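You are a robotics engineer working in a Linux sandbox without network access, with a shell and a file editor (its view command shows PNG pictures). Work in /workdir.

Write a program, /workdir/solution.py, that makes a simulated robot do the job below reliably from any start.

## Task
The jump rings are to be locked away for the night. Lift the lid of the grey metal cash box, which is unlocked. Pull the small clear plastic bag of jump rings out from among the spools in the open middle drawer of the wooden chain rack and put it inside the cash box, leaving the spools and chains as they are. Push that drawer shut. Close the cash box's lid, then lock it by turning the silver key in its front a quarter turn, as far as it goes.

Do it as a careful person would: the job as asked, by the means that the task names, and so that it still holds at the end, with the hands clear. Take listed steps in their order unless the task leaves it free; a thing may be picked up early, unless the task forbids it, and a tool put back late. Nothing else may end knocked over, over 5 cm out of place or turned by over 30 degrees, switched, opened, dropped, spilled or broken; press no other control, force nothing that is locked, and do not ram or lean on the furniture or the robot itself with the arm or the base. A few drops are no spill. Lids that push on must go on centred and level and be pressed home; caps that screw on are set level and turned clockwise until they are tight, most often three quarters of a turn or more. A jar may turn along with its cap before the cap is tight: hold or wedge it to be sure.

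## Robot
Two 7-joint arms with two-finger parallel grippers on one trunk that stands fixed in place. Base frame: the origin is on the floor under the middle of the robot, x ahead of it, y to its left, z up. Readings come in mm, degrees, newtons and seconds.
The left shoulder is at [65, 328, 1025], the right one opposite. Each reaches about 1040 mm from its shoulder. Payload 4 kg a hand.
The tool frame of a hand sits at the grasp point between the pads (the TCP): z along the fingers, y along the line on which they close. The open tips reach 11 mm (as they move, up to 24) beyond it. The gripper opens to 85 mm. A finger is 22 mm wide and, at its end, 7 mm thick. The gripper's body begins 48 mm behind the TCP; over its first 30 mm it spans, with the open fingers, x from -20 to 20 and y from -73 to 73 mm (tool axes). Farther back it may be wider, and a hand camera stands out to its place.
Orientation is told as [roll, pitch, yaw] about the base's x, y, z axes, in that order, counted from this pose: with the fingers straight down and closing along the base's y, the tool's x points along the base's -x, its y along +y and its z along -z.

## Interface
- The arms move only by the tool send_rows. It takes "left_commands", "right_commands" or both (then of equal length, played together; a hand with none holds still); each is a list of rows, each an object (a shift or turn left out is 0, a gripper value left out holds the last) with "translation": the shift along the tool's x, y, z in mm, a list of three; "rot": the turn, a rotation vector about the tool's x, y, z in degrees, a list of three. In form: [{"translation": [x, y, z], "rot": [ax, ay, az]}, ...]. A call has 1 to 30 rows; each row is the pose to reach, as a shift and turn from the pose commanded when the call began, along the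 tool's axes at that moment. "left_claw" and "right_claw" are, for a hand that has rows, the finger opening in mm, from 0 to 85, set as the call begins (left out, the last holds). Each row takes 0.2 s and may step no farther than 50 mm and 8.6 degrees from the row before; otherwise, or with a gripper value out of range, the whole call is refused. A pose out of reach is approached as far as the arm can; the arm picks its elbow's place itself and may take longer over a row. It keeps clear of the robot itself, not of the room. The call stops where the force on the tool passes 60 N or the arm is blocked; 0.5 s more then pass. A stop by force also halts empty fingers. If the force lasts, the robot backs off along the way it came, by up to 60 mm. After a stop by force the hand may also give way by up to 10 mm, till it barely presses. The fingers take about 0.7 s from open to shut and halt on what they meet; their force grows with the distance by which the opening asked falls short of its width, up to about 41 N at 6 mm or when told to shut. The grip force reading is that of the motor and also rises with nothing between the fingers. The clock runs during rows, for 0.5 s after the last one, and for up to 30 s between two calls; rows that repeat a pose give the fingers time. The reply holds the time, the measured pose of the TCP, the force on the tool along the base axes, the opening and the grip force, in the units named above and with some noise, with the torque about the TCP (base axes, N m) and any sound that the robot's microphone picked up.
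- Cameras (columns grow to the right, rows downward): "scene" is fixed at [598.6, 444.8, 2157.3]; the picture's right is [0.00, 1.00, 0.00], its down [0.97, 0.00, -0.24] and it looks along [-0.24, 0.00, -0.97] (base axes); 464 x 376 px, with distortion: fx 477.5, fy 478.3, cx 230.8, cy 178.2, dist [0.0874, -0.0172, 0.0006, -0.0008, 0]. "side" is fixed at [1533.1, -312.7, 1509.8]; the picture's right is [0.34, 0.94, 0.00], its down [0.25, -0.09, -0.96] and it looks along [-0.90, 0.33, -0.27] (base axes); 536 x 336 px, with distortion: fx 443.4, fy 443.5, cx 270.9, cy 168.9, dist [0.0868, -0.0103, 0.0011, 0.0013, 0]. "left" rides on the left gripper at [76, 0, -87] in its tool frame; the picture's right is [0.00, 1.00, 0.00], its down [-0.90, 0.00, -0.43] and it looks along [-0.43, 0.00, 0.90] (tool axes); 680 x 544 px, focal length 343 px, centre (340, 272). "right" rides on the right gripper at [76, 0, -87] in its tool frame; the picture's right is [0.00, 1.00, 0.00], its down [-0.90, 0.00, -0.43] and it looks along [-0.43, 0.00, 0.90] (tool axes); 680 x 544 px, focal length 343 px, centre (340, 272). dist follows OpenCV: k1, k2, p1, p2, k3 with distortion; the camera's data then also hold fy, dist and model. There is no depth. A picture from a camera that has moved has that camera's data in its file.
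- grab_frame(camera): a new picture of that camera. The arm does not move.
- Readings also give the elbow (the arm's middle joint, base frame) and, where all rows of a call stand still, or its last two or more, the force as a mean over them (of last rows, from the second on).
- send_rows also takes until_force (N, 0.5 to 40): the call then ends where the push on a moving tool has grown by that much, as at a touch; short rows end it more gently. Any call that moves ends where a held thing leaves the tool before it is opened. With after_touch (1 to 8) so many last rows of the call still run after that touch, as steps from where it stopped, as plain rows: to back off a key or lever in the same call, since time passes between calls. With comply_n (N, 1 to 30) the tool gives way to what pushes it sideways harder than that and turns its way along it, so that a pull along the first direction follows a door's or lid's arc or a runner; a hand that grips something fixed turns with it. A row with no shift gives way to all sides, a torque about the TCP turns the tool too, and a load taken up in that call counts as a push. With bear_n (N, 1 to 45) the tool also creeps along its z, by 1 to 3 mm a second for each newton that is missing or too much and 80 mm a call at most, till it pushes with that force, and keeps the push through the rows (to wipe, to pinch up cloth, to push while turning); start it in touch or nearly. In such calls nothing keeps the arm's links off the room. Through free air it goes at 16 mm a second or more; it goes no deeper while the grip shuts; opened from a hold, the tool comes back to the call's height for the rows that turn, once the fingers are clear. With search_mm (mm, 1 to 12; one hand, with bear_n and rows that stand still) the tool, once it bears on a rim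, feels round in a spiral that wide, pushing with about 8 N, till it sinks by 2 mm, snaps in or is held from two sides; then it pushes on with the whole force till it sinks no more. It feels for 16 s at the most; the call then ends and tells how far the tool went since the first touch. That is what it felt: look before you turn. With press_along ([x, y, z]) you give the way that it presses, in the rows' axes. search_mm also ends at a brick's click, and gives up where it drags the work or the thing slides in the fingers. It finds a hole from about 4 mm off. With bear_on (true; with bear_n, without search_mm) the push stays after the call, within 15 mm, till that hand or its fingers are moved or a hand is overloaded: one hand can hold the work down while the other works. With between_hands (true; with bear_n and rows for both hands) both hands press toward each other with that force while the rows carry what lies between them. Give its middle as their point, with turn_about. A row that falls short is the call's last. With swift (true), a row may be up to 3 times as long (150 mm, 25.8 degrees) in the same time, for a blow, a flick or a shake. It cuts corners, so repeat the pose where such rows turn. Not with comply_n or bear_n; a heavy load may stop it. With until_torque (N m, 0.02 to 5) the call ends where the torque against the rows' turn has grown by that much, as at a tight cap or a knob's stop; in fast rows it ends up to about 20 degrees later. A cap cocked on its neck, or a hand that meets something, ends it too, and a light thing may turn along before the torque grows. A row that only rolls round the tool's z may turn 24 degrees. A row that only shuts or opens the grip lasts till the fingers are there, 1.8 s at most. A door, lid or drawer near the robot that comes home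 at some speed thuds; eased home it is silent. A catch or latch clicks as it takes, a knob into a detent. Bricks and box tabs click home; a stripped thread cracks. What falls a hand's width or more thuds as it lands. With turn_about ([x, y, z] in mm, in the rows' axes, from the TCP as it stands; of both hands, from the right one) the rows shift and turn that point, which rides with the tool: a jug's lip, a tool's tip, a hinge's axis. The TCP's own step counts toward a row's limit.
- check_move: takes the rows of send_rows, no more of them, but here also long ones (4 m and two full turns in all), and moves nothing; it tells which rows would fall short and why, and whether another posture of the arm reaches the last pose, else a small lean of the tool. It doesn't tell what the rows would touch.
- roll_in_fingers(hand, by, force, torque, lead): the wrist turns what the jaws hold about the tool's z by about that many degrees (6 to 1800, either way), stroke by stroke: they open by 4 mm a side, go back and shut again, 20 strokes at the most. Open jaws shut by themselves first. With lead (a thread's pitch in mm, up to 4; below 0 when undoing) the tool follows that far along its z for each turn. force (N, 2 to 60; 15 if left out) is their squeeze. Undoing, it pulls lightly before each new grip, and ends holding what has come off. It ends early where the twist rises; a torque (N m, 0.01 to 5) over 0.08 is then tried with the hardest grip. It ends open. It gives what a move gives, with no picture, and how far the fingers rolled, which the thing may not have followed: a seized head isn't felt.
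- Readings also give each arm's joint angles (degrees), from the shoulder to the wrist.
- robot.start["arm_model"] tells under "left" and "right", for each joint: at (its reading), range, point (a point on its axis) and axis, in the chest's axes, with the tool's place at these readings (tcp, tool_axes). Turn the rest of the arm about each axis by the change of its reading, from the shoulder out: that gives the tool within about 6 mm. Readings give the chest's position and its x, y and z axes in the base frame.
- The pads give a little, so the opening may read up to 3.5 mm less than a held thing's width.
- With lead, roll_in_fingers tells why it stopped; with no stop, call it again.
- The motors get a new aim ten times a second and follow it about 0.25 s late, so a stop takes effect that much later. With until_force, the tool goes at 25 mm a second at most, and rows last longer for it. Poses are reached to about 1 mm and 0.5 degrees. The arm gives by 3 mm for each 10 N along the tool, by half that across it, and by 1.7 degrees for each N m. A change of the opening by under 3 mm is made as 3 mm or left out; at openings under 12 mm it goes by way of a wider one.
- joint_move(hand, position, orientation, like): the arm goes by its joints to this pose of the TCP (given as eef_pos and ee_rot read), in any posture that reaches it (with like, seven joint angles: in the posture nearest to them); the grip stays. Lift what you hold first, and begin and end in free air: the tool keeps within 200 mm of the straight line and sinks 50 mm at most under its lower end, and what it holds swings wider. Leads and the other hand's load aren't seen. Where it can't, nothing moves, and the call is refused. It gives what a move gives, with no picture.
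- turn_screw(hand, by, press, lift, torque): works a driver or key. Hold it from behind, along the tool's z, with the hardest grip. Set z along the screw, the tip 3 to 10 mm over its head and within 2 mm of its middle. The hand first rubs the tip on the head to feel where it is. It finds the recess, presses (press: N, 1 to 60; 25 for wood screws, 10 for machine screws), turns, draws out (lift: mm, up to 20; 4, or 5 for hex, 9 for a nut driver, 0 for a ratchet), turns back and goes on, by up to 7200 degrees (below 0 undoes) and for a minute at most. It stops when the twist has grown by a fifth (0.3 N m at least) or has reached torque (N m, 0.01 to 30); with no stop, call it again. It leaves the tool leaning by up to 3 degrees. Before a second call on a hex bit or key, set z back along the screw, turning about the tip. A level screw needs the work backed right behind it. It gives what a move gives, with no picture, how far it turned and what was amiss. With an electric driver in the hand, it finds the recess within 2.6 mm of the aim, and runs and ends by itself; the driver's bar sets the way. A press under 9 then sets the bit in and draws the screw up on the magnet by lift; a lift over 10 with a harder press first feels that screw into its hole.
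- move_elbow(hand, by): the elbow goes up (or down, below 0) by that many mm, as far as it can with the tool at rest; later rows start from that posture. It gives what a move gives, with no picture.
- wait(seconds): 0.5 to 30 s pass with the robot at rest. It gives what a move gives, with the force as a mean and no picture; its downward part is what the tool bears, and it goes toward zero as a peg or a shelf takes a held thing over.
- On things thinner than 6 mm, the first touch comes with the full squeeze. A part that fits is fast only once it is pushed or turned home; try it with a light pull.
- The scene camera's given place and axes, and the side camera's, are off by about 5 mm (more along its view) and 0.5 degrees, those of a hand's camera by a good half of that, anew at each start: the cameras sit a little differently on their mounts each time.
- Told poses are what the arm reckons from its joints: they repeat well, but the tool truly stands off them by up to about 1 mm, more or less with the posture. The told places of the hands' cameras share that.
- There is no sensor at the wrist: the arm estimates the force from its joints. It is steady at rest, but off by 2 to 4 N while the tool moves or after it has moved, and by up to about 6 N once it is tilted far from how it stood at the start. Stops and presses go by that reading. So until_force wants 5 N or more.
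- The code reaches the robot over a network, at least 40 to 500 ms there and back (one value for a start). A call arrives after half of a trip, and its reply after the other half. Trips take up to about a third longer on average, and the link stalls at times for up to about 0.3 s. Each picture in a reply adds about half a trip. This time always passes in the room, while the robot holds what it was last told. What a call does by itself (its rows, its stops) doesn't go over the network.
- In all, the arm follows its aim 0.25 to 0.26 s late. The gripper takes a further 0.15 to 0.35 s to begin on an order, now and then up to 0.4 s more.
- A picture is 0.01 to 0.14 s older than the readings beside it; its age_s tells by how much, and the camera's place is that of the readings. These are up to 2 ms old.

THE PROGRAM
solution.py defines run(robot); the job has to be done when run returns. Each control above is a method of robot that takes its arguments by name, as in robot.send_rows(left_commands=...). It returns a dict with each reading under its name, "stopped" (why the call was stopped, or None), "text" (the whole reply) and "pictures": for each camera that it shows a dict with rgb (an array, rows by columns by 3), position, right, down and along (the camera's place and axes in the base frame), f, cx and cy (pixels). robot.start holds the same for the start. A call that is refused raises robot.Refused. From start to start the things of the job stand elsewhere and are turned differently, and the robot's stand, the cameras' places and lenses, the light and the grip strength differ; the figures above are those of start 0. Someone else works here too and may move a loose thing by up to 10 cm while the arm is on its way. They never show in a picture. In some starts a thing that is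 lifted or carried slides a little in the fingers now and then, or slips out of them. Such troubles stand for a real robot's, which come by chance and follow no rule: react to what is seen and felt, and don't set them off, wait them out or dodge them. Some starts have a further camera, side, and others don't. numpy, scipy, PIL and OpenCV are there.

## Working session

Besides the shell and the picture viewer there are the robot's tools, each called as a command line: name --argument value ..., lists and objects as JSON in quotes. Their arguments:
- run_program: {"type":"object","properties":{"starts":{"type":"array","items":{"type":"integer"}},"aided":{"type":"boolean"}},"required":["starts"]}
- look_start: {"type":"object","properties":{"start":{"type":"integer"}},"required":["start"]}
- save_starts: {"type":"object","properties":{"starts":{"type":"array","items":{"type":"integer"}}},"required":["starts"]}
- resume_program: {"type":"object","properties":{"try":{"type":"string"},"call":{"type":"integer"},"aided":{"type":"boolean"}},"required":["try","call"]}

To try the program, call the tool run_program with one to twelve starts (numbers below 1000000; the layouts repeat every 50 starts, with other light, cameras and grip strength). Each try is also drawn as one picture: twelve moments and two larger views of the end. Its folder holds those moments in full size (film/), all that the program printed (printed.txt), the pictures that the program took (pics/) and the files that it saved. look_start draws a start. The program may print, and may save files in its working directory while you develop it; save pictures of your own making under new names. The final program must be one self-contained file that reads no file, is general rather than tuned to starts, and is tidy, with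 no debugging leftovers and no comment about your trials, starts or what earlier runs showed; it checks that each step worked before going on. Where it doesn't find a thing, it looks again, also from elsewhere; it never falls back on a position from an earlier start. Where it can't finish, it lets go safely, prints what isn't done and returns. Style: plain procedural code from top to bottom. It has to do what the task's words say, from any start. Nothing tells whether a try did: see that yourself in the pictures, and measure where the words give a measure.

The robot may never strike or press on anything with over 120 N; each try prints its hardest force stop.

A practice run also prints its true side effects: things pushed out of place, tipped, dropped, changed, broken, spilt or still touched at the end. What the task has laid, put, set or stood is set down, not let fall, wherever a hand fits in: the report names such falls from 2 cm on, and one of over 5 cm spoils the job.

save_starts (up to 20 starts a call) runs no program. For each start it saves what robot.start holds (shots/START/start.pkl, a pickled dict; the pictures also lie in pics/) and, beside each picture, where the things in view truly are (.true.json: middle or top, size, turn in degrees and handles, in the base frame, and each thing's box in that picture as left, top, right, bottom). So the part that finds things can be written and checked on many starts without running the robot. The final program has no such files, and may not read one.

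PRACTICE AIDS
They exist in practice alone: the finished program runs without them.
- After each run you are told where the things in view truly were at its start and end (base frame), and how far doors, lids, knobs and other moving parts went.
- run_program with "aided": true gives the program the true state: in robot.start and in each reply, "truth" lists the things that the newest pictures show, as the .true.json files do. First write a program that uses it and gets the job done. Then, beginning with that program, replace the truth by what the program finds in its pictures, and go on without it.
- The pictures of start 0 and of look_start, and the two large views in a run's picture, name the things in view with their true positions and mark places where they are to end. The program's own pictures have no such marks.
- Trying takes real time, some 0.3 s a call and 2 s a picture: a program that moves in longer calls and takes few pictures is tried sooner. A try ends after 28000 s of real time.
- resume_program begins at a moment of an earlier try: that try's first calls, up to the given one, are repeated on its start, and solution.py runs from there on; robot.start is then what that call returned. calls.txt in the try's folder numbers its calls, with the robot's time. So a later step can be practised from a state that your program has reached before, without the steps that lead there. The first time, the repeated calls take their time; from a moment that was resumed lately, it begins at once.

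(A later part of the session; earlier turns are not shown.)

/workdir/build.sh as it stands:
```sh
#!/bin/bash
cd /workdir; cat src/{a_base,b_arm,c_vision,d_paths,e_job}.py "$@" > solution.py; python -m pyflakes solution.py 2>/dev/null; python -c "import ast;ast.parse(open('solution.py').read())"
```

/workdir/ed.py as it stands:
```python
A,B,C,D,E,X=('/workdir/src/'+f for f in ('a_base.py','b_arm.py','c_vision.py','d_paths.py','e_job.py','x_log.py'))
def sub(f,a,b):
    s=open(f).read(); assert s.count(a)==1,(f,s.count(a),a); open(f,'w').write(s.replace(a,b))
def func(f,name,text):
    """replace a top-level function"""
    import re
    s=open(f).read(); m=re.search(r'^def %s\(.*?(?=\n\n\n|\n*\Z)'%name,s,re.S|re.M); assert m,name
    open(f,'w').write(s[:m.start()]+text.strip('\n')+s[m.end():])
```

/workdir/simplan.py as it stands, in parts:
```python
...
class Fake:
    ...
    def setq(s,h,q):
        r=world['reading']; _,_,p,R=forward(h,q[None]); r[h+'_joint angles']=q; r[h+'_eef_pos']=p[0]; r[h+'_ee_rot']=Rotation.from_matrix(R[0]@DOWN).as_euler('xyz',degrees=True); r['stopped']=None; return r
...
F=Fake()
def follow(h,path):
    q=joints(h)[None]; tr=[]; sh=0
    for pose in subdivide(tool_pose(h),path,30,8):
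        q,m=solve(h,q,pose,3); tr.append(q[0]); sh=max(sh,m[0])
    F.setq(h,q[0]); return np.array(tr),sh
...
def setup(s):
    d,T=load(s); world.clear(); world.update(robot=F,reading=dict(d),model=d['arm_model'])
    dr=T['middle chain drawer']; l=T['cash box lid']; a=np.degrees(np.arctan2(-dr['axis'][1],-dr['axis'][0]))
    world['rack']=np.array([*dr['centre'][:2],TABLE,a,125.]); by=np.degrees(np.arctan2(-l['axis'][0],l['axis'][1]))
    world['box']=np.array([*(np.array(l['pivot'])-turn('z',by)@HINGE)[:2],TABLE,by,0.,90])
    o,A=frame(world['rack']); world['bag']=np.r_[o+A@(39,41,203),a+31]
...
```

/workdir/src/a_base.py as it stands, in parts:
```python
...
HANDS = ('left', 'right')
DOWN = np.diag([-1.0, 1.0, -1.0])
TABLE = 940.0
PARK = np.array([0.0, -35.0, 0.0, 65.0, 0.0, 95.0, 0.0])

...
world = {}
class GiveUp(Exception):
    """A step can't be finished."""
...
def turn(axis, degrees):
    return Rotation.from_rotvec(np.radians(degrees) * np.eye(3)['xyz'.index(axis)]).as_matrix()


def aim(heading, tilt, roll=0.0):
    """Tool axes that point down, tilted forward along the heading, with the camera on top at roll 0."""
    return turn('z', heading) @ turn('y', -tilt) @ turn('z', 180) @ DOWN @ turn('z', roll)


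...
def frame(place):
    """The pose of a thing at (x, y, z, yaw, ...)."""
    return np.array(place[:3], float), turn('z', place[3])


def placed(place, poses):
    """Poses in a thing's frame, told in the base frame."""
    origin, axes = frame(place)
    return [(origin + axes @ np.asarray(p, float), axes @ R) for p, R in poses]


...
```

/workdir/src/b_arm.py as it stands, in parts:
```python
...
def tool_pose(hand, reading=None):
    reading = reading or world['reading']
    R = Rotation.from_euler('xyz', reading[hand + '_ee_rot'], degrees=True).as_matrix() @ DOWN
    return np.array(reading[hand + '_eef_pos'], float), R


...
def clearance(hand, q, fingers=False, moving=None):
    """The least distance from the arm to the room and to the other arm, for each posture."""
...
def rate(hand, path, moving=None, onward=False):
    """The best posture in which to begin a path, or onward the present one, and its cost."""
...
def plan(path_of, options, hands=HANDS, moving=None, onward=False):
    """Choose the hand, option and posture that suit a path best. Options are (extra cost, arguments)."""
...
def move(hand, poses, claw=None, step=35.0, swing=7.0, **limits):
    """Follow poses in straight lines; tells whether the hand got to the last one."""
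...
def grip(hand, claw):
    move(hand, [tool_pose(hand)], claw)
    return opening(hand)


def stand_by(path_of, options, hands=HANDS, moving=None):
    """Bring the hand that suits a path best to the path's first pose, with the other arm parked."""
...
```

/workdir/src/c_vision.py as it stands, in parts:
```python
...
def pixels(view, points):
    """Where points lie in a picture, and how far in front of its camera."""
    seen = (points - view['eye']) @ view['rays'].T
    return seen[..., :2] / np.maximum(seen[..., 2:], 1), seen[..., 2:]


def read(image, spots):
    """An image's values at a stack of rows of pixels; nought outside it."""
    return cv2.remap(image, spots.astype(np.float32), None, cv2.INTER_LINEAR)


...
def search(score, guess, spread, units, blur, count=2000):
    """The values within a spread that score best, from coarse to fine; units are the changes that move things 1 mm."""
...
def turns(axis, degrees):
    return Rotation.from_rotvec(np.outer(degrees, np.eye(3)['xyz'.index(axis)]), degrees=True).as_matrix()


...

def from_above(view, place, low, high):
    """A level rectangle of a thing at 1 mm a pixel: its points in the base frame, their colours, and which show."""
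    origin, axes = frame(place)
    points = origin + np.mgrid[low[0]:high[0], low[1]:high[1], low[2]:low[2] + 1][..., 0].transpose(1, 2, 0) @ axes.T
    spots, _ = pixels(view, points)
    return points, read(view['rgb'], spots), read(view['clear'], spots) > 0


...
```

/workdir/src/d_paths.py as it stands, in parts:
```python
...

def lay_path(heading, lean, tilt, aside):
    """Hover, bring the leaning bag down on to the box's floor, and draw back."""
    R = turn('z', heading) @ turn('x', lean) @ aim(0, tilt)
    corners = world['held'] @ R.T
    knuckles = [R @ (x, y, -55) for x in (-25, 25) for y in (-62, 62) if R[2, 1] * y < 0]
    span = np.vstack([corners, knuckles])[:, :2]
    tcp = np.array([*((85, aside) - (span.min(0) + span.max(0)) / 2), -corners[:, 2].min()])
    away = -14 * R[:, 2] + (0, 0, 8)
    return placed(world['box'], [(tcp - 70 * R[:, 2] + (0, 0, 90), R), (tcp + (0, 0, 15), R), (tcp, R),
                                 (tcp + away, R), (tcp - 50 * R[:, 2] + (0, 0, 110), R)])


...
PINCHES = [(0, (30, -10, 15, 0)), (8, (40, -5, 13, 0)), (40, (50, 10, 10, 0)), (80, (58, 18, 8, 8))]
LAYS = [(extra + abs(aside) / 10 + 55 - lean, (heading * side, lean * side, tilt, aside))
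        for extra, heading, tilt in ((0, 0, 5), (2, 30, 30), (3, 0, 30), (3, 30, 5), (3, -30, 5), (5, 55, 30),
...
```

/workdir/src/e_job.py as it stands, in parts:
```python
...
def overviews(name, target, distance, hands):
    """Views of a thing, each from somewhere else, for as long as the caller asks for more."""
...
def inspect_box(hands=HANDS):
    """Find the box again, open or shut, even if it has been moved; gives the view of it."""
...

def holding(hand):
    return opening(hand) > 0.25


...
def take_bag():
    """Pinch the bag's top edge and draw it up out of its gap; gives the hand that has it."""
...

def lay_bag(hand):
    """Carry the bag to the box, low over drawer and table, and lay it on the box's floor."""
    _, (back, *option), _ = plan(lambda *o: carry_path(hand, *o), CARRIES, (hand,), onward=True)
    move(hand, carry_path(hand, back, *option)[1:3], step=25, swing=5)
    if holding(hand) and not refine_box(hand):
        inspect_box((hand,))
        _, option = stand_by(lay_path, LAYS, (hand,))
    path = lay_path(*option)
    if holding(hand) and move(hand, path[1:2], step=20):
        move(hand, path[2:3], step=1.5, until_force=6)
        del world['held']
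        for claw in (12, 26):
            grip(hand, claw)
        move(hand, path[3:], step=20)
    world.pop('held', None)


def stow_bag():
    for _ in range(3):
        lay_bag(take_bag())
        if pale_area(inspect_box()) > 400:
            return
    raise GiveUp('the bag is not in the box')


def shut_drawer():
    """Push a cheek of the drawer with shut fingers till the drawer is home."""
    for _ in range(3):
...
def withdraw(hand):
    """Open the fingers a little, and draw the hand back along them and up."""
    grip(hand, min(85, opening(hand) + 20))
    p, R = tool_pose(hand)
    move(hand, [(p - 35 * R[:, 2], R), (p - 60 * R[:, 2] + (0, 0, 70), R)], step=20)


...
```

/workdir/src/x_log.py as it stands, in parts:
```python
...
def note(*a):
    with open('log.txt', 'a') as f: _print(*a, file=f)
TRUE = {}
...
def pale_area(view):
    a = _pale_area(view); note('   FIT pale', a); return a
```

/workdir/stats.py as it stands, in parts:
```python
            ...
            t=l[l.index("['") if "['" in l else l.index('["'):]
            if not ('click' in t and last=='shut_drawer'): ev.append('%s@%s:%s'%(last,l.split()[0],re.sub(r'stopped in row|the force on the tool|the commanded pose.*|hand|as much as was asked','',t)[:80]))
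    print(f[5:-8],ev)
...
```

View /workdir/v/a.png

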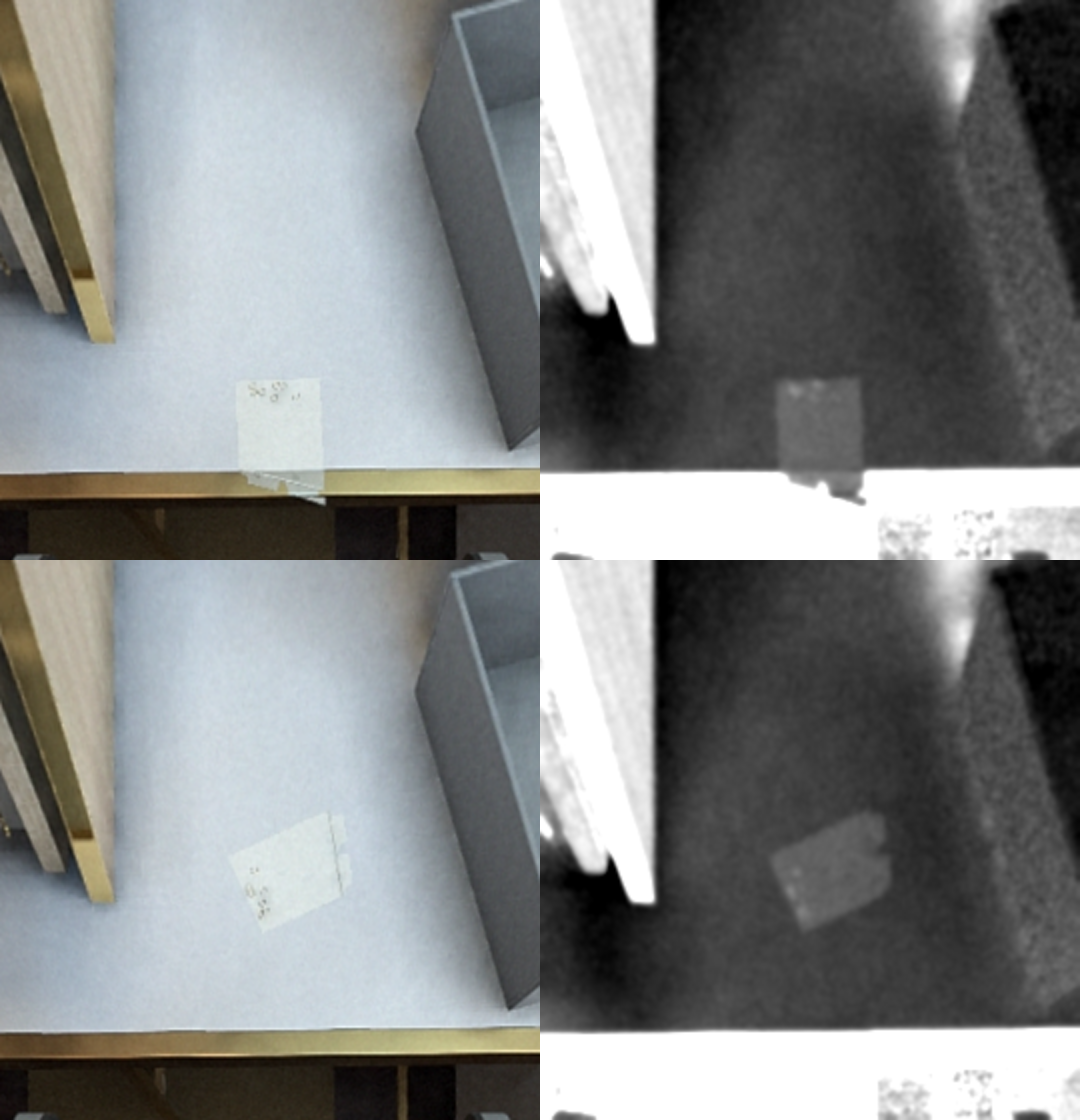

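```bash
cd /workdir; cat simcarry.py | head -40; cat truth.py | head -20
```

```text
from simplan import *
import simplan
simplan.VERB=False
for s in map(int,sys.argv[1:]):
    setup(s)
    for h in HANDS: F.setq(h,PARK.copy())
    world['box'][4]=105
    hs,so,q=plan(lambda *o:scan_path(0,*o),SCANS); F.setq(hs,q); tr,_=follow(hs,scan_path(0,*so)); sroom=clearance(hs,tr,True).min()
    h,o,q=plan(pinch_path,PINCHES); F.setq(h,q); follow(h,pinch_path(*o))
    p,R=pinch_path(*o)[2]; b=world['bag']
    world['held']=(b[:3]+np.array([[x,0,z] for x in(-21,21) for z in (0,-63)])@turn('z',b[3]).T-p)@R
    t=time.process_time()
    _,opt,_=plan(lambda *o:carry_path(h,*o),CARRIES,(h,),onward=True); c=rate(h,carry_path(h,*opt),onward=True)[1]
    path=carry_path(h,*opt)
    tr,sh=follow(h,path[:3]); room=clearance(h,tr,True).min(); tr2,sh2=follow(h,path[3:])
    R=turn('z',opt[1])@turn('x',opt[2])@aim(0,opt[3]); K=np.array([R @ (x, y, -55) for x in (-25, 25) for y in (-66, 66)]); H=world['held']@R.T
    print(s,'scan',so,'%.0f'%sroom,h,o,'carry',round(c),opt,'room %.0f %.0f short %.1f'%(room,clearance(h,tr2).min(),max(sh,sh2)),'centre %.0f knuckle %.0f'%(H[:,2].mean()-H[:,2].min(),K[:,2].min()-H[:,2].min()),'%.1fs'%(time.process_time()-t),flush=True)
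import pickle,json,glob,sys
import numpy as np
def load(s):
    d=pickle.load(open(f'/workdir/shots/{s}/start.pkl','rb'))
    T={}
    for f in glob.glob(f'/workdir/shots/{s}/pics/*.true.json'):
        for t in json.load(open(f))['things']: T[t['name']]=t
    return d,T
if __name__=='__main__':
  for s in range(50):
    d,T=load(s)
    k=T.get('cash box key',{});dr=T.get('middle chain drawer',{});g=T.get('small bag of jump rings',{});l=T.get('cash box lid',{})
    a=np.degrees(np.arctan2(-dr['axis'][1],-dr['axis'][0])); R=np.array([[np.cos(np.radians(a)),np.sin(np.radians(a))],[-np.sin(np.radians(a)),np.cos(np.radians(a))]])
    c=np.array(dr['centre'][:2])
    b=np.array(l['pivot'][:2])-np.array(l['centre'][:2]); by=np.degrees(np.arctan2(b[1],b[0]))
    print(s,len(d['pictures']),'dr',c,round(a),'base in rack',(R@-c).round(),'box',l['centre'][:2],round(by),'rel',(R@(l['centre'][:2]-c)).round(),round(by-a),'bag',(R@(g['centre'][:2]-c)).round() if g else None,round(g['yaw']-a) if g else None, g.get('tilt'),dr['now'])
```

```bash
cd /workdir; cat simplan.py | head -50; cat > _t.py <<'EOF'
from simplan import *
import simplan
simplan.VERB=False
rows=[]
for s in range(50):
    setup(s); o,A=frame(world['rack']); b=world['box']
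    c=[(b[:3]+turn('z',b[3])@(x,125,0)-o)@A for x in (0,169)]
    rows.append((round(c[0][1]),round(c[0][0]),round(c[1][1]),s,round(o[0]),round(o[1]),round(world['rack'][3])))
print(sorted(rows,reverse=True))
EOF
python _t.py
```

```text
import sys,time,pickle
exec(''.join(open('src/'+f).read() for f in ('a_base.py','b_arm.py','d_paths.py')))
from truth import load
np.set_printoptions(precision=0,suppress=True,linewidth=220)
class Fake:
    class Refused(Exception): pass
    def setq(s,h,q):
        r=world['reading']; _,_,p,R=forward(h,q[None]); r[h+'_joint angles']=q; r[h+'_eef_pos']=p[0]; r[h+'_ee_rot']=Rotation.from_matrix(R[0]@DOWN).as_euler('xyz',degrees=True); r['stopped']=None; return r
    def joint_move(s,hand,position,orientation,like):
        line=np.linspace(joints(hand),np.array(like),20); s.room=min(s.room,clearance(hand,line,True).min()); s.n+=1
        return s.setq(hand,np.array(like))
F=Fake()
def follow(h,path):
    q=joints(h)[None]; tr=[]; sh=0
    for pose in subdivide(tool_pose(h),path,30,8):
        q,m=solve(h,q,pose,3); tr.append(q[0]); sh=max(sh,m[0])
    F.setq(h,q[0]); return np.array(tr),sh
def do(name,f,opts,hands=HANDS,moving=None):
    t=time.process_time()
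    try: h,o,q=plan(f,opts,hands,moving)
    except GiveUp: print('   ',name,'FAIL'); return None,None
    c=rate(h,f(*o),moving)[1]
    oth=HANDS[h=='left']; F.room=999; F.n=0
    world['busy']=h; travel(oth,PARK); travel(h,q); tr,sh=follow(h,f(*o))
    room=clearance(h,tr,moving=moving).min()
    if VERB or c>45 or F.room<20 or room<12: print('   %-6s %-5s %-28s cost %3.0f trav %3.0f (%d) room %3.0f short %.1f'%(name,h,o,c,F.room,F.n,room,sh),tr.min(0),tr.max(0),'%.1fs'%(time.process_time()-t))
    return h,o
def setup(s):
    d,T=load(s); world.clear(); world.update(robot=F,reading=dict(d),model=d['arm_model'])
    dr=T['middle chain drawer']; l=T['cash box lid']; a=np.degrees(np.arctan2(-dr['axis'][1],-dr['axis'][0]))
    world['rack']=np.array([*dr['centre'][:2],TABLE,a,125.]); by=np.degrees(np.arctan2(-l['axis'][0],l['axis'][1]))
    world['box']=np.array([*(np.array(l['pivot'])-turn('z',by)@HINGE)[:2],TABLE,by,0.,90])
    o,A=frame(world['rack']); world['bag']=np.r_[o+A@(39,41,203),a+31]
if __name__=='__main__':
  VERB=sys.argv[1]=='v'
  for s in map(int,sys.argv[2:]) if sys.argv[2:] else range(50):
    setup(s); print(s,world['rack'],world['box'])
    for h in HANDS:
        follow(h,[(tool_pose(h)[0]+(-70,0,70),tool_pose(h)[1])]); F.room=999; F.n=0
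        joint_leg(h,joints(h),PARK,0)
        if VERB or F.room<20: print('    park',h,round(F.room),tool_pose(h)[0])
    h,_=do('lift',lift_path,LIFTS,moving='lid') 
    world['box'][4]=105
    do('vbox',lambda *o:view_path(world['box'],(90,0,60),340,*o),VIEWS,(h,))
    do('vrack',lambda *o:view_path(world['rack'],(30,0,200),300,*o),VIEWS,('left',))
    h,o=do('pinch',pinch_path,PINCHES)
    if h:
        p,R=pinch_path(*o)[2]; b=world['bag']
        world['held']=(b[:3]+np.array([[x,0,z] for x in(-21,21) for z in (0,-63)])@turn('z',b[3]).T-p)@R
        do('lay',lay_path,LAYS,(h,)); del world['held']
[(-273, 57, -303, 45, 521, 359, 0), (-277, 29, -275, 47, 721, 259, 0), (-286, -22, -259, 4, 571, 309, 0), (-288, -3, -255, 44, 521, 259, 0), (-289, -10, -257, 30, 521, 409, 0), (-292, 53, -321, 36, 905, 98, -45), (-297, 21, -295, 8, 721, 259, 0), (-297, -28, -273, 7, 471, 409, 0), (-306, -31, -277, 0, 150, 658, 45), (-307, 12, -305, 27, 471, 409, 0), (-312, 11, -303, 19, 471, 409, 0), (-314, 56, -331, 14, 521, 159, 0), (-314, -5, -294, 12, 905, 98, -45), (-315, 38, -325, 9, 521, 259, 0), (-317, 10, -285, 18, 521, 359, 0), (-318, 43, -342, 41, 905, 98, -45), (-318, -26, -298, 1, 521, 359, 0), (-318, -30, -283, 25, 571, 209, 0), (-322, -32, -283, 15, 521, 309, 0), (-330, 58, -360, 31, 521, 259, 0), (-333, 30, -346, 28, 471, 409, 0), (-333, -8, -305, 11, 621, 259, 0), (-336, 30, -361, 39, 834, 27, -45), (-336, -10, -297, 24, 521, 359, 0), (-338, 29, -318, 46, 79, 658, 45), (-339, 6, -346, 22, 521, 259, 0), (-340, -20, -324, 2, 521, 359, 0), (-344, 8, -327, 38, 671, 309, 0), (-349, -34, -305, 34, 571, 209, 0), (-356, -5, -309, 35, 521, 259, 0), (-357, 9, -367, 29, 621, 259, 0), (-359, -10, -337, 48, 721, 359, 0), (-361, 2, -351, 20, 521, 359, 0), (-362, -9, -335, 40, 571, 359,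 0), (-369, -9, -371, 16, 571, 359, 0), (-377, 8, -363, 17, 521, 459, 0), (-381, 9, -363, 23, 671, 309, 0), (-384, 15, -342, 49, 571, 309, 0), (-384, -3, -358, 5, 621, 259, 0), (-390, -33, -345, 33, 521, 359, 0), (-392, 15, -400, 43, 571, 359, 0), (-396, 7, -356, 3, 521, 309, 0), (-396, -15, -361, 10, 571, 609, 0), (-402, 1, -357, 26, 521, 409, 0), (-403, 2, -401, 21, 721, 259, 0), (-406, -25, -359, 37, 571, 359, 0), (-412, -5, -394, 13, 521, 259, 0), (-426, 21, -451, 6, 571, 309, 0), (-444, 32, -481, 32, 571, 409, 0), (-464, 19, -461, 42, 621, 259, 0)]
```

```bash
cd /workdir; rm -rf src_030; cp -r src src_030; cat > _e.py <<'EOF'
from ed import *
sub(C,'''def from_above(view''','''def fit_flat_bag(view):
    """The middle and yaw (rack frame) of the bag lying on the table, and how clearly it is paler all round (to 1)."""
    origin, axes = frame(world['rack'])
    light = cv2.GaussianBlur(np.log(view['rgb'][..., 0].astype(np.float32) + 10), (0, 0), 1.0)
    light[view['clear'] == 0] = np.nan
    sides = np.linspace([(-24, -21, 0), (-24, 21, 0), (-29, -16, 0), (28, -14, 0)],
                        [(16, -21, 0), (16, 21, 0), (-29, 16, 0), (28, 14, 0)], 8)
    outward = np.array([(0, -1, 0), (0, 1, 0), (-1, 0, 0), (1, 0, 0)])

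    def score(values, blur):
        turned = turns('z', values[:, 3]).transpose(0, 2, 1)
        margin = outward * (np.array([[2], [2], [2], [10]]) + blur)
        inner, outer = (read(light, pixels(view, origin + (values[:, None, :3] + ring.reshape(-1, 3) @ turned) @ axes.T)[0])
                        for ring in (sides - margin, sides + margin))
        steps = np.nan_to_num(np.clip((inner - outer) / 0.035, -1, 1)).reshape(-1, 8, 4).mean(1)
        return (steps.min(1) + steps.mean(1)) / 2
    values = search(score, np.array([80.0, -345, 0, 0]), np.array([135, 125, 0, 180]), (1, 1, 1, 2), 6, 60000)
    return values, score(values[None], 0.5)[0]


def table_edge(view):
    """Where the table ends in front (rack frame), by the inner border of its gold rim."""
    _, rgb, _ = from_above(view, world['rack'], (-70, -440, 0), (-5, -220))
    return np.argmax(np.diff(np.median(rgb[..., 2], axis=1))) - 70 - TABLE_RIM


def from_above(view''')
sub(A,"TABLE = 940.0\n","TABLE, TABLE_RIM = 940.0, 14.0\n")
sub(D,'''def lay_path(''','''def slide_path(heading, tilt, roll):
    """Hover, set the shut tips on the fallen bag, draw it to the table's edge, and rise."""
    R = aim(heading, tilt, roll)
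    tips = R @ (-11, -7, 24) if False else R @ (np.array([-11, -7, 0]) * np.sign(R[2].round(2)) + (0, 0, 24))
    start = world['fallen'][:3] - tips
    end = np.array([world['edge'] + 10, np.clip(world['fallen'][1], -400, -250), 0]) - tips
    return placed(world['rack'], [(start - 40 * R[:, 2] + (0, 0, 90), R), (start + (0, 0, 8), R),
                                  (start - (0, 0, 6), R), (end, R), (end + (-10, 0, 30), R), (end + (-60, 0, 120), R)])


def edge_path(heading, tilt, roll):
    """Hover, stand before the bag's overhang with a finger above and one below, reach for the edge, and rise."""
    R = aim(heading, tilt, roll)
    x, y, _, yaw = world['fallen']
    outline = (x, y, 0) + FLAT_BAG @ turn('z', yaw).T
    aside = np.average(outline[:, 1], weights=np.maximum(0.1, world['edge'] - outline[:, 0]))
    tcp = np.array([world['edge'], aside, 45 * np.cos(np.radians(tilt))]) - 24 * R[:, 2]
    return placed(world['rack'], [(tcp + shift, R) for shift in
                                  ((-70, 0, 110), (-50, 0, 0), (-15, 0, 0), (20, 0, 0), (-10, 0, 130))])


def lay_path(''')
sub(D,"R @ (-11, -7, 24) if False else ","")
sub(A,"BLURS =","FLAT_BAG = np.array([(x, y, 0) for x in (-29, 0, 29) for y in (-21, 0, 21)], float)\nBLURS =")
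sub(D,"LAYS = [","""SLIDES = [(tilt / 3 + abs(roll - 90) / 30, (heading, tilt, roll))
          for heading, roll in ((0, 90), (0, -90), (30, 90), (30, -90), (90, 180), (60, 180))
          for tilt in (10, 25, 45)]
EDGES = [(abs(heading) / 3 + 75 - tilt, (heading, tilt, roll))
         for heading in (0, -20, 20, -40, 40) for tilt in (75, 67) for roll in (-90, 90)]
LAYS = [""")
EOF
python _e.py; cat > _t.py <<'EOF'
from simplan import *
import simplan
simplan.VERB=False
for s in (0,7,12,14,17,10,25,39,42,44,45,46,47,48,37):
    setup(s); world['box'][4]=105
    for h in HANDS: F.setq(h,PARK.copy())
    o,A=frame(world['rack']); b=world['box']; wall=((b[:3]+turn('z',b[3])@(60,125,0)-o)@A)[1]
    world['fallen']=np.array([60,(wall-209)/2,0,30.]); world['edge']=-51.; out=[s,round(wall)]
    for f,O in ((slide_path,SLIDES),(edge_path,EDGES)):
        try:
            h,op,q=plan(f,O); c=rate(h,f(*op))[1]; F.setq(h,q); tr,sh=follow(h,f(*op)); out+=[h,op,round(c),'room',round(clearance(h,tr).min()),'|']
        except GiveUp: out+=['FAIL']
        world['fallen'][0]=-41; world['fallen'][1]=min(world['fallen'][1],-250)
    print(*out,flush=True)
EOF
python _t.py
```

```text
0 -295 left (30, 25, 90) 19 room 29 | right (40, 75, 90) 13 room 25 |
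7 -288 right (30, 25, 90) 8 room 27 | left (40, 67, -90) 89 room 0 |
12 -307 right (30, 25, 90) 9 room 28 | left (0, 75, -90) 13 room 25 |
14 -320 right (30, 25, 90) 10 room 25 | right (-40, 67, 90) 7 room 30 |
17 -372 left (30, 10, 90) 4 room 32 | right (0, 67, -90) 17 room 26 |
10 -384 left (0, 10, 90) 4 room 32 | right (0, 67, -90) 9 room 37 |
25 -306 right (30, 25, 90) 5 room 29 | left (20, 75, 90) 14 room 25 |
39 -345 right (30, 10, 90) 7 room 30 | left (0, 75, -90) 12 room 25 |
42 -463 right (30, 25, 90) 3 room 36 | left (0, 75, 90) 14 room 25 |
44 -276 right (30, 25, 90) 17 room 21 | left (40, 67, -90) 19 room 33 |
45 -283 right (30, 25, 90) 11 room 24 | left (40, 67, 90) 6 room 35 |
46 -331 left (30, 10, 90) 23 room 25 | right (40, 75, -90) 12 room 25 |
47 -276 right (60, 45, 180) 52 room 9 | right (0, 75, 90) 15 room 25 |
48 -351 left (0, 25, 90) 28 room 17 | right (0, 75, 90) 14 room 25 |
37 -390 left (0, 10, 90) 5 room 33 | right (-20, 75, -90) 14 room 25 |
```

```bash
cd /workdir; cat > _e.py <<'EOF'
from ed import *
sub(D,"for heading in (0, -20, 20, -40, 40) for tilt in (75, 67)","for heading in (0, -20, 20, -40, 40, -55, 55) for tilt in (75, 67)")
sub(E,'''def holding(hand):''','''def spot_fallen_bag():
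    """Look for the bag on the table between rack and box, from two places; tells whether it lies there."""
    for view in itertools.islice(overviews('rack', (50, -300, 0), 320, HANDS), 2):
        place, quality = fit_flat_bag(view)
        if quality > 0.7:
            world.update(fallen=place, edge=table_edge(view))
            return True
    return False


def holding(hand):''')
sub(E,'''def lay_bag(hand):''','''def slide_bag():
    """Press on the fallen bag and draw it along till its middle is just short of the table's edge."""
    hand, option = stand_by(slide_path, SLIDES)
    path = slide_path(*option)
    if move(hand, path[1:2], claw=0, until_force=10):
        move(hand, path[2:3], step=1.5, until_force=6)
        p, R = tool_pose(hand)
        move(hand, [(p, R)] * 4 + [(np.r_[path[3][0][:2], p[2]], R)], step=12, bear_n=8, press_along=(-R[2]).tolist())
    p, R = tool_pose(hand)
    move(hand, [(p + (0, 0, 30), R), (p - 40 * R[:, 2] + (0, 0, 110), R)], step=20)


def take_fallen_bag():
    """Slide a bag that fell on the table part way over its edge, and take it by its faces; gives the hand or None."""
    for _ in range(5):
        if not spot_fallen_bag():
            return None
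        if world['fallen'][0] > world['edge'] + 14:
            slide_bag()
            continue
        hand, option = stand_by(edge_path, EDGES)
        path = edge_path(*option)
        if move(hand, path[1:3], claw=52, step=20):
            move(hand, path[3:4], step=2, until_force=7)
            p, R = tool_pose(hand)
            move(hand, [(p - 5 * frame(world['rack'])[1][:, 0], R)])
            if 0.25 < grip(hand, 0) < 5:
                corners, level = placed(world['rack'], [(world['fallen'][:3] + FLAT_BAG @ turn('z', world['fallen'][3]).T, 0)])
                move(hand, path[4:], step=15)
                return hand
        withdraw(hand)


def lay_bag(hand):''')
sub(E,'''                corners, level = placed(world['rack'], [(world['fallen'][:3] + FLAT_BAG @ turn('z', world['fallen'][3]).T, 0)])
''','''                outline = (world['fallen'][0] - world['edge'] + 3, 0, 0) + FLAT_BAG @ turn('z', world['fallen'][3]).T
                world['held'] = outline @ aim(option[0], 90, option[2]) + (0, 0, 24)
''')
func(E,'stow_bag','''
def stow_bag():
    hand = take_bag()
    for _ in range(3):
        lay_bag(hand)
        if pale_area(inspect_box()) > 400:
            return
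        hand = take_fallen_bag() or take_bag()
    raise GiveUp('the bag is not in the box')
''')
EOF
python _e.py; cat > src/z_drop.py <<'EOF'

_lay_bag, _fit_flat, _table_edge = lay_bag, fit_flat_bag, table_edge
def fit_flat_bag(view):
    place, q = _fit_flat(view); o, A = frame(world['rack']); g = TRUE['g']
    note('   FIT flat', place, 'q %.2f' % q, 'true', (g[0] - o) @ A, g[1] - world['rack'][3], g[2], 'edge', _table_edge(view), 'true', (TRUE['rack'][:3] - o + A @ (-51, -300, 0) * 0 + turn('z', TRUE['rack'][3]) @ (-51, -300, 0)) @ A[:, 0]); return place, q
DROPPED = []
def lay_bag(hand):
    if DROPPED: return _lay_bag(hand)
    DROPPED.append(1); rng = np.random.default_rng(int(world['reading']['clock'] * 1000))
    o, A = frame(world['rack']); b = world['box']; wall = ((b[:3] + turn('z', b[3]) @ (40, 125, 0) - o) @ A)[1]
    p, R = tool_pose(hand); mid = world['held'].mean(0)
    goal = o + A @ (rng.uniform(10, 50), min(-255, (wall - 209) / 2 + rng.uniform(-15, 15)), 32 + rng.uniform(5, 25)) - R @ mid
    move(hand, [(np.r_[goal[:2] - 30 * A[:2, 0], p[2]], R), (goal, R)], step=25); del world['held']
    grip(hand, 14); p, R = tool_pose(hand); move(hand, [(p + (0, 0, 130) - 40 * R[:, 2], R)])
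def shut_drawer(): raise GiveUp('test ends')
def let_go(): pass
EOF
./build.sh src/x_log.py src/z_drop.py
```

```text
(no output)
```

run_program --starts '[237,242,249]' --aided true

```text
start 237: the program ran to its end; ended at 318 s after 106 calls; force stops 0; side effects: small bag of jump rings was let fall 3 cm into its place; picture: runs/031_start237/film.png
truly, at the start (base frame, mm): cash box lid middle [658.0, -146.0, 1016.0], turned to -0.0 degrees (shut 0.0, open 105.0); small bag of jump rings middle [610.0, 400.0, 1111.0], turned 31.0 degrees; middle chain drawer middle [571.0, 359.0, 1106.0], slid to 125.0 (shut 0.0, open 125.0); cash box key middle [570.0, -165.0, 969.0], turned to 90.0 degrees (shut 0.0, open 90.0); gold rolo chain middle [529.0, 393.0, 1124.0]; blue enamel chain middle [529.0, 275.0, 1124.0]; green bead chain middle [529.0, 255.0, 1123.0]; gold wheat chain middle [530.0, 415.0, 1127.0]; right looped gold chain middle [532.0, 294.0, 1064.0]; left looped gold chain middle [532.0, 418.0, 1062.0]; fine gold chain middle [529.0, 494.0, 1124.0]; green enamel chain spool middle [596.0, 371.0, 1102.0], turned -90.0 degrees; red enamel chain spool middle [596.0, 302.0, 1109.0], turned -90.0 degrees; gold rolo chain spool middle [595.0, 407.0, 1102.0], turned -90.0 degrees; garnet bead chain spool middle [595.0, 229.0, 1102.0], turned -90.0 degrees; gold cable chain spool middle [596.0, 441.0, 1102.0], turned -90.0 degrees
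truly, at the end (base frame, mm): cash box lid middle [801.0, -108.0, 1075.0], turned to 105.0 degrees (shut 0.0, open 105.0); small bag of jump rings middle [562.0, 60.0, 940.0], turned 16.0 degrees; cash box top [678.0, -127.0, 943.0], turned -81.0 degrees; middle chain drawer middle [571.0, 359.0, 1106.0], slid to 125.0 (shut 0.0, open 125.0); cash box key middle [581.0, -139.0, 969.0], turned to 90.0 degrees (shut 0.0, open 90.0)
truly, parts that move: cash box lid turns from 0 (shut) to 105 (open) degrees: -0 at the start, -0 to 105 on the way, 105 at the end; middle chain drawer slides from 0 (shut) to 125 (open) mm: 125 at the start, 125 to 125 on the way, 125 at the end; cash box key turns from 0 (shut) to 90 (open) degrees: 90 at the start, 90 to 90 on the way, 90 at the end; welder power key slides from 0 (shut) to 2 (open) mm: -0 at the start, -0 to -0 on the way, -0 at the end; top chain drawer slides from 0 (shut) to 125 (open) mm: 0 at the start, 0 to 0 on the way, 0 at the end; bottom chain drawer slides from 0 (shut) to 125 (open) mm: 0 at the start, 0 to 0 on the way, 0 at the end
Not done: put the bag in it, shut the drawer, close the lid, lock the box (the bag is not to be seen in the drawer).

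start 242: the program ran to its end; ended at 228 s after 113 calls; force stops 0; side effects: zip bag on the floor; zip bag was dropped, not set down; picture: runs/031_start242/film.png
truly, at the start (base frame, mm): cash box lid middle [722.0, -330.0, 1016.0], turned to -0.0 degrees (shut 0.0, open 105.0); small bag of jump rings middle [660.0, 300.0, 1111.0], turned 31.0 degrees; middle chain drawer middle [621.0, 259.0, 1106.0], slid to 125.0 (shut 0.0, open 125.0); cash box key middle [632.0, -327.0, 969.0], turned to 90.0 degrees (shut 0.0, open 90.0); gold ring chain middle [580.0, 354.0, 1125.0]; gold figaro chain middle [580.0, 273.0, 1125.0]; left looped gold chain middle [582.0, 318.0, 1062.0]; green bead chain middle [579.0, 155.0, 1123.0]; gold cable chain spool middle [646.0, 341.0, 1102.0], turned -90.0 degrees; gold rolo chain spool middle [645.0, 307.0, 1102.0], turned -90.0 degrees; gold ring chain spool middle [650.0, 373.0, 1102.0], turned -90.0 degrees; green enamel chain spool middle [646.0, 271.0, 1102.0], turned -90.0 degrees; gold bar chain spool middle [644.0, 410.0, 1102.0], turned -90.0 degrees; red enamel chain spool middle [646.0, 202.0, 1109.0], turned -90.0 degrees; gold wheat chain spool middle [678.0, 325.0, 1102.0], turned -90.0 degrees; short empty spool middle [677.0, 357.0, 1093.0], turned -90.0 degrees
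truly, at the end (base frame, mm): cash box lid middle [855.0, -328.0, 1075.0], turned to 105.0 degrees (shut 0.0, open 105.0); small bag of jump rings middle [858.0, -30.0, 5.0], turned -153.0 degrees; cash box top [730.0, -329.0, 943.0], turned -89.0 degrees; middle chain drawer middle [621.0, 259.0, 1106.0], slid to 125.0 (shut 0.0, open 125.0); cash box key middle [633.0, -327.0, 969.0], turned to 90.0 degrees (shut 0.0, open 90.0)
truly, parts that move: cash box lid turns from 0 (shut) to 105 (open) degrees: -0 at the start, -0 to 105 on the way, 105 at the end; middle chain drawer slides from 0 (shut) to 125 (open) mm: 125 at the start, 125 to 125 on the way, 125 at the end; cash box key turns from 0 (shut) to 90 (open) degrees: 90 at the start, 90 to 90 on the way, 90 at the end; welder power key slides from 0 (shut) to 2 (open) mm: -0 at the start, -0 to -0 on the way, -0 at the end; weld energy dial turns from 0 (shut) to 90 (open) degrees: 0 at the start, 0 to 0 on the way, 0 at the end; bottom chain drawer slides from 0 (shut) to 125 (open) mm: 0 at the start, 0 to 0 on the way, 0 at the end
Not done: put the bag in it, shut the drawer, close the lid, lock the box (the bag is not to be seen in the drawer).

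start 249: the program ran to its end; ended at 171 s after 76 calls; force stops 0; side effects: zip bag on the floor; zip bag was dropped, not set down; picture: runs/031_start249/film.png
truly, at the start (base frame, mm): cash box lid middle [696.0, -178.0, 1016.0], turned to -0.0 degrees (shut 0.0, open 105.0); small bag of jump rings middle [610.0, 350.0, 1111.0], turned 31.0 degrees; middle chain drawer middle [571.0, 309.0, 1106.0], slid to 125.0 (shut 0.0, open 125.0); cash box key middle [607.0, -195.0, 969.0], turned to 90.0 degrees (shut 0.0, open 90.0); gold rolo chain middle [529.0, 343.0, 1124.0]; gold figaro chain middle [530.0, 323.0, 1125.0]; gold wheat chain middle [530.0, 365.0, 1127.0]; green enamel chain middle [530.0, 304.0, 1126.0]; gold paperclip chain middle [530.0, 285.0, 1127.0]; gold ring chain middle [530.0, 404.0, 1125.0]; rainbow enamel chain middle [530.0, 265.0, 1127.0]; left looped gold chain middle [532.0, 368.0, 1062.0]; gold bar chain middle [529.0, 423.0, 1124.0]; red enamel chain middle [530.0, 245.0, 1125.0]; right looped gold chain middle [532.0, 244.0, 1064.0]; gold rolo chain spool middle [595.0, 357.0, 1102.0], turned -90.0 degrees
truly, at the end (base frame, mm): cash box lid middle [824.0, -145.0, 1075.0], turned to 105.0 degrees (shut 0.0, open 105.0); small bag of jump rings middle [-233.0, -398.0, 0.0], turned 100.0 degrees; cash box top [703.0, -174.0, 943.0], turned -76.0 degrees; middle chain drawer middle [571.0, 309.0, 1106.0], slid to 125.0 (shut 0.0, open 125.0); cash box key middle [607.0, -195.0, 969.0], turned to 90.0 degrees (shut 0.0, open 90.0)
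truly, parts that move: cash box lid turns from 0 (shut) to 105 (open) degrees: -0 at the start, -0 to 105 on the way, 105 at the end; middle chain drawer slides from 0 (shut) to 125 (open) mm: 125 at the start, 125 to 125 on the way, 125 at the end; cash box key turns from 0 (shut) to 90 (open) degrees: 90 at the start, 90 to 90 on the way, 90 at the end; welder power key slides from 0 (shut) to 2 (open) mm: -0 at the start, -0 to -0 on the way, -0 at the end; top chain drawer slides from 0 (shut) to 125 (open) mm: 0 at the start, 0 to 0 on the way, 0 at the end
Not done: put the bag in it, shut the drawer, close the lid, lock the box (the bag is not to be seen in the drawer).
```

```bash
cd /workdir; for s in 237 242 249; do echo == $s; sed -n '/take_bag\/refine_bag/,$p' runs/031_start$s/log.txt | sed 's/ q \[[^]]*\]//; s/stow_bag\///; s/stowbag-//; s/take_fallen_bag/tfb/;s/the commanded pose.*//' | grep -v "inspect_box box" | sed -n '5,$p' | awk '/PLAN take_bag/{exit} {print}' | cut -c1-190 | head -48; done
```

```text
== 237
 44 s l t134 [ 576.7  380.1 1280.2] F [-0.3  0.5  2.5] w 0.7 
 45 s l t140 [ 583.3   46.2 1035.8] F [-1.3 -0.7  2.9] w 0.7 
 46 s l t141 [ 582.8   46.2 1035.4] F [-1.5 -0.9  2.8] w 14.1 
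 47 s l t143 [ 560.6   32.5 1196.4] F [-0.7 -1.6  2.6] w 14.1 
PLAN inspect_box/stand_by left (-25, 45) [ 62.  20.  -1.  72.  40.  64. -64.]
 48 j l t145 [ 484.  -112.3 1191.4] F [-1.7 -0.1  2.5] w 14.1 
   LOOK 17_left_inspectbox ([578.0, 64.0, 940.0], 29.0, 90, [940.0, 941.0])
   FIT pale 0
PLAN tfb/spot_fallen_bag/stand_by left (0, 45) [ 57.   5.   1. 108.  50.  50. -84.]
 50 j l t150 [ 460.5   60.2 1098.9] F [-1.5 -0.9  3.3] w 14.1 
   LOOK 18_left_takefallenbag-spotfallenbag ([578.0, 64.0, 940.0], 29.0, 90, [940.0, 941.0])
   FIT flat [  16.2 -306.6    0.   -54.2] q 0.87 true [  10.1 -296.1   -0.2] 28.920533446914735 90 edge -46.0 true -47.90817291450556
PLAN tfb/slide_bag/stand_by left (0, 10, 90) [31. 33.  1. 53.  5. 85. 60.]
 52 j l t156 [ 504.2   50.  1077. ] F [-0.3  0.9  2.9] w 14.1 
 53 j l t161 [ 579.7   53.3 1094.5] F [-0.8  1.7  1. ] w 14.1 
 54 s l t166 [586.4  53.6 972.8] F [-0.4  1.3  2.3] w 0.0 
 55 s l t169 [587.4  53.3 965. ] F [0.  1.  2.7] w 0.0 ["stopped in row 10 (left hand): the force on the tool changed by as much as was asked; 
 56 s l t172 [536.9  53.5 964.4] F [ 3.6 -0.6  5.7] w 0.0 
 57 s l t174 [ 528.3   53.7 1110.3] F [-0.1  0.8  0.5] w 0.0 
PLAN tfb/spot_fallen_bag/stand_by left (0, 45) [ 57.   5.   1. 108.  50.  50. -84.]
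 58 j l t182 [ 460.9   60.  1099. ] F [-1.7 -0.7  1.8] w 0.0 
   LOOK 19_left_takefallenbag-spotfallenbag ([563.0, 63.0, 940.0], 24.0, 90, [940.0, 941.0])
   FIT flat [ 215.  -442.4    0.  -127.3] q 0.88 true [  -4.9 -297.1   -0.2] 23.920533446914735 90 edge -60.0 true -47.90817291450556
PLAN tfb/slide_bag/stand_by left (0, 45, 90) [42. 47.  1. 46. 34. 56. 37.]
 60 j l t191 [ 742.9  -81.9 1080.7] F [-2.2 -0.4  2.8] w 0.0 
 61 s l t196 [ 768.4  -80.2 1004.4] F [-5.  -0.1  4. ] w 0.0 ["stopped in row 4 (left hand): the force on the tool changed by as much as was asked; 
 62 s l t198 [ 739.   -80.7 1141.9] F [-2.4 -0.5  2.2] w 0.0 
PLAN tfb/spot_fallen_bag/stand_by left (0, 45) [ 57.   5.   1. 108.  50.  50. -84.]
 63 j l t206 [ 460.7   60.1 1099.1] F [-3.2  0.   3.6] w 0.0 
   LOOK 20_left_takefallenbag-spotfallenbag ([563.0, 63.0, 940.0], 24.0, 90, [940.0, 941.0])
   FIT flat [  -9.3 -458.7    0.    82.1] q 0.83 true [  -4.9 -297.1   -0.2] 23.920533446914735 90 edge -59.0 true -47.90817291450556
PLAN tfb/slide_bag/stand_by left (0, 25, 90) [51. 34.  0. 56. 20. 74. 36.]
 65 j l t214 [ 538.1  -98.1 1091.5] F [-1.2  1.   2.2] w 0.0 
 66 s l t220 [554.9 -98.7 972.4] F [-1.1  0.1  2.2] w 0.0 
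 67 s l t223 [554.6 -98.6 963.7] F [-1.2  0.2  2.5] w 0.0 ["stopped in row 10 (left hand): the force on the tool changed by as much as was asked; 
 68 s l t226 [516.  -41.8 962.6] F [-0.9 -2.   7.2] w 0.0 
 69 s l t228 [ 499.2  -40.8 1105.5] F [-1.5 -0.4  1. ] w 0.0 
PLAN tfb/spot_fallen_bag/stand_by left (0, 45) [ 57.   5.   1. 108.  50.  50. -84.]
 70 j l t235 [ 460.4   59.7 1099.3] F [-1.6 -0.8  2.3] w 0.0 
   LOOK 21_left_takefallenbag-spotfallenbag ([563.0, 63.0, 940.0], 24.0, 90, [940.0, 941.0])
   FIT flat [  -8.2 -453.7    0.    87.1] q 0.83 true [  -4.9 -297.1   -0.2] 23.920533446914735 90 edge -47.0 true -47.90817291450556
PLAN tfb/slide_bag/stand_by left (0, 25, 90) [51. 34.  0. 57. 20. 74. 37.]
 72 j l t244 [ 539.2  -93.4 1091.1] F [-1.8  0.1  3.1] w 0.0 
 73 s l t249 [555.7 -93.6 972.4] F [-0.1  0.5  2.1] w 0.0 
 74 s l t252 [556.5 -93.8 963.8] F [-1.8 -0.5  2.9] w 0.0 ["stopped in row 10 (left hand): the force on the tool changed by as much as was asked; 
 75 s l t255 [527.6 -43.  963.6] F [ 0.5 -3.6  8.5] w 0.0 
 76 s l t258 [ 511.4  -41.  1104.2] F [-0.5  0.   0.8] w 0.0 
PLAN tfb/spot_fallen_bag/stand_by left (0, 45) [ 57.   5.   1. 108.  50.  50. -84.]
== 242
 42 s l t118 [ 649.5  295.4 1209.1] F [-0.5 -2.3  0.3] w 22.0 
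 43 s l t118 [ 628.2  282.9 1244.1] F [ 0.4 -0.8 -0.8] w 22.0 
== 249
 43 s l t122 [ 579.8  333.  1280.6] F [ 1.8  2.6 -1.7] w 0.8 
 44 s l t125 [ 578.8   73.8 1281.6] F [ 0.8  2.5 -1.6] w 0.4 ['left hand out of reach, approached as far as the arm can: row 11 (row 11: joint 6 at its end (1 is at the shoulder); short by 7
 45 s l t127 [ 579.2   73.7 1281. ] F [ 1.3  2.8 -1.5] w 14.0 ['heard: thud, thud, thud, thud']
 46 s l t128 [ 579.3   75.  1282.1] F [ 1.5  2.3 -2. ] w 14.0 ['left hand out of reach, approached as far as the arm can: row 1 (row 1: joint 6 at its end (1 is at the shoulder); short by 32
PLAN inspect_box/stand_by left (-25, 45) [ 60.  26.  -0.  63.  37.  64. -58.]
 47 j l t131 [ 523.1 -141.4 1193. ] F [ 1.6  2.4 -1.8] w 14.0 
   LOOK 17_left_inspectbox ([-233.0, -398.0, 0.0], 100.0, 90, [0.0, 1.0])
   FIT pale 0
PLAN tfb/spot_fallen_bag/stand_by left (0, 45) [ 57.  11.  -4. 101.  50.  54. -87.]
 49 j l t136 [ 463.5   10.7 1100.8] F [ 2.   0.9 -2.3] w 14.0 
   LOOK 18_left_takefallenbag-spotfallenbag ([-233.0, -398.0, 0.0], 100.0, 90, [0.0, 1.0])
   FIT flat [ -17.8 -464.4    0.   137. ] q 0.56 true [-807.6 -702.2 -941.3] 99.50281903574381 90 edge -62.0 true -51.102799208475304
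PLAN tfb/spot_fallen_bag/stand_by left (-25, 45) [ 36.  -2.  -0. 116.  21.  23. -28.]
 51 j l t139 [ 369.2   10.9 1050.7] F [ 2.3  0.8 -1.7] w 14.0 
 52 j l t141 [ 477.9   77.2 1100.6] F [ 2.2  1.8 -2.3] w 14.0 
   LOOK 19_left_takefallenbag-spotfallenbag ([-233.0, -398.0, 0.0], 100.0, 90, [0.0, 1.0])
   FIT flat [ -22.9 -428.3    0.   143. ] q 0.54 true [-807.6 -702.2 -941.3] 99.50281903574381 90 edge -62.0 true -51.102799208475304
```

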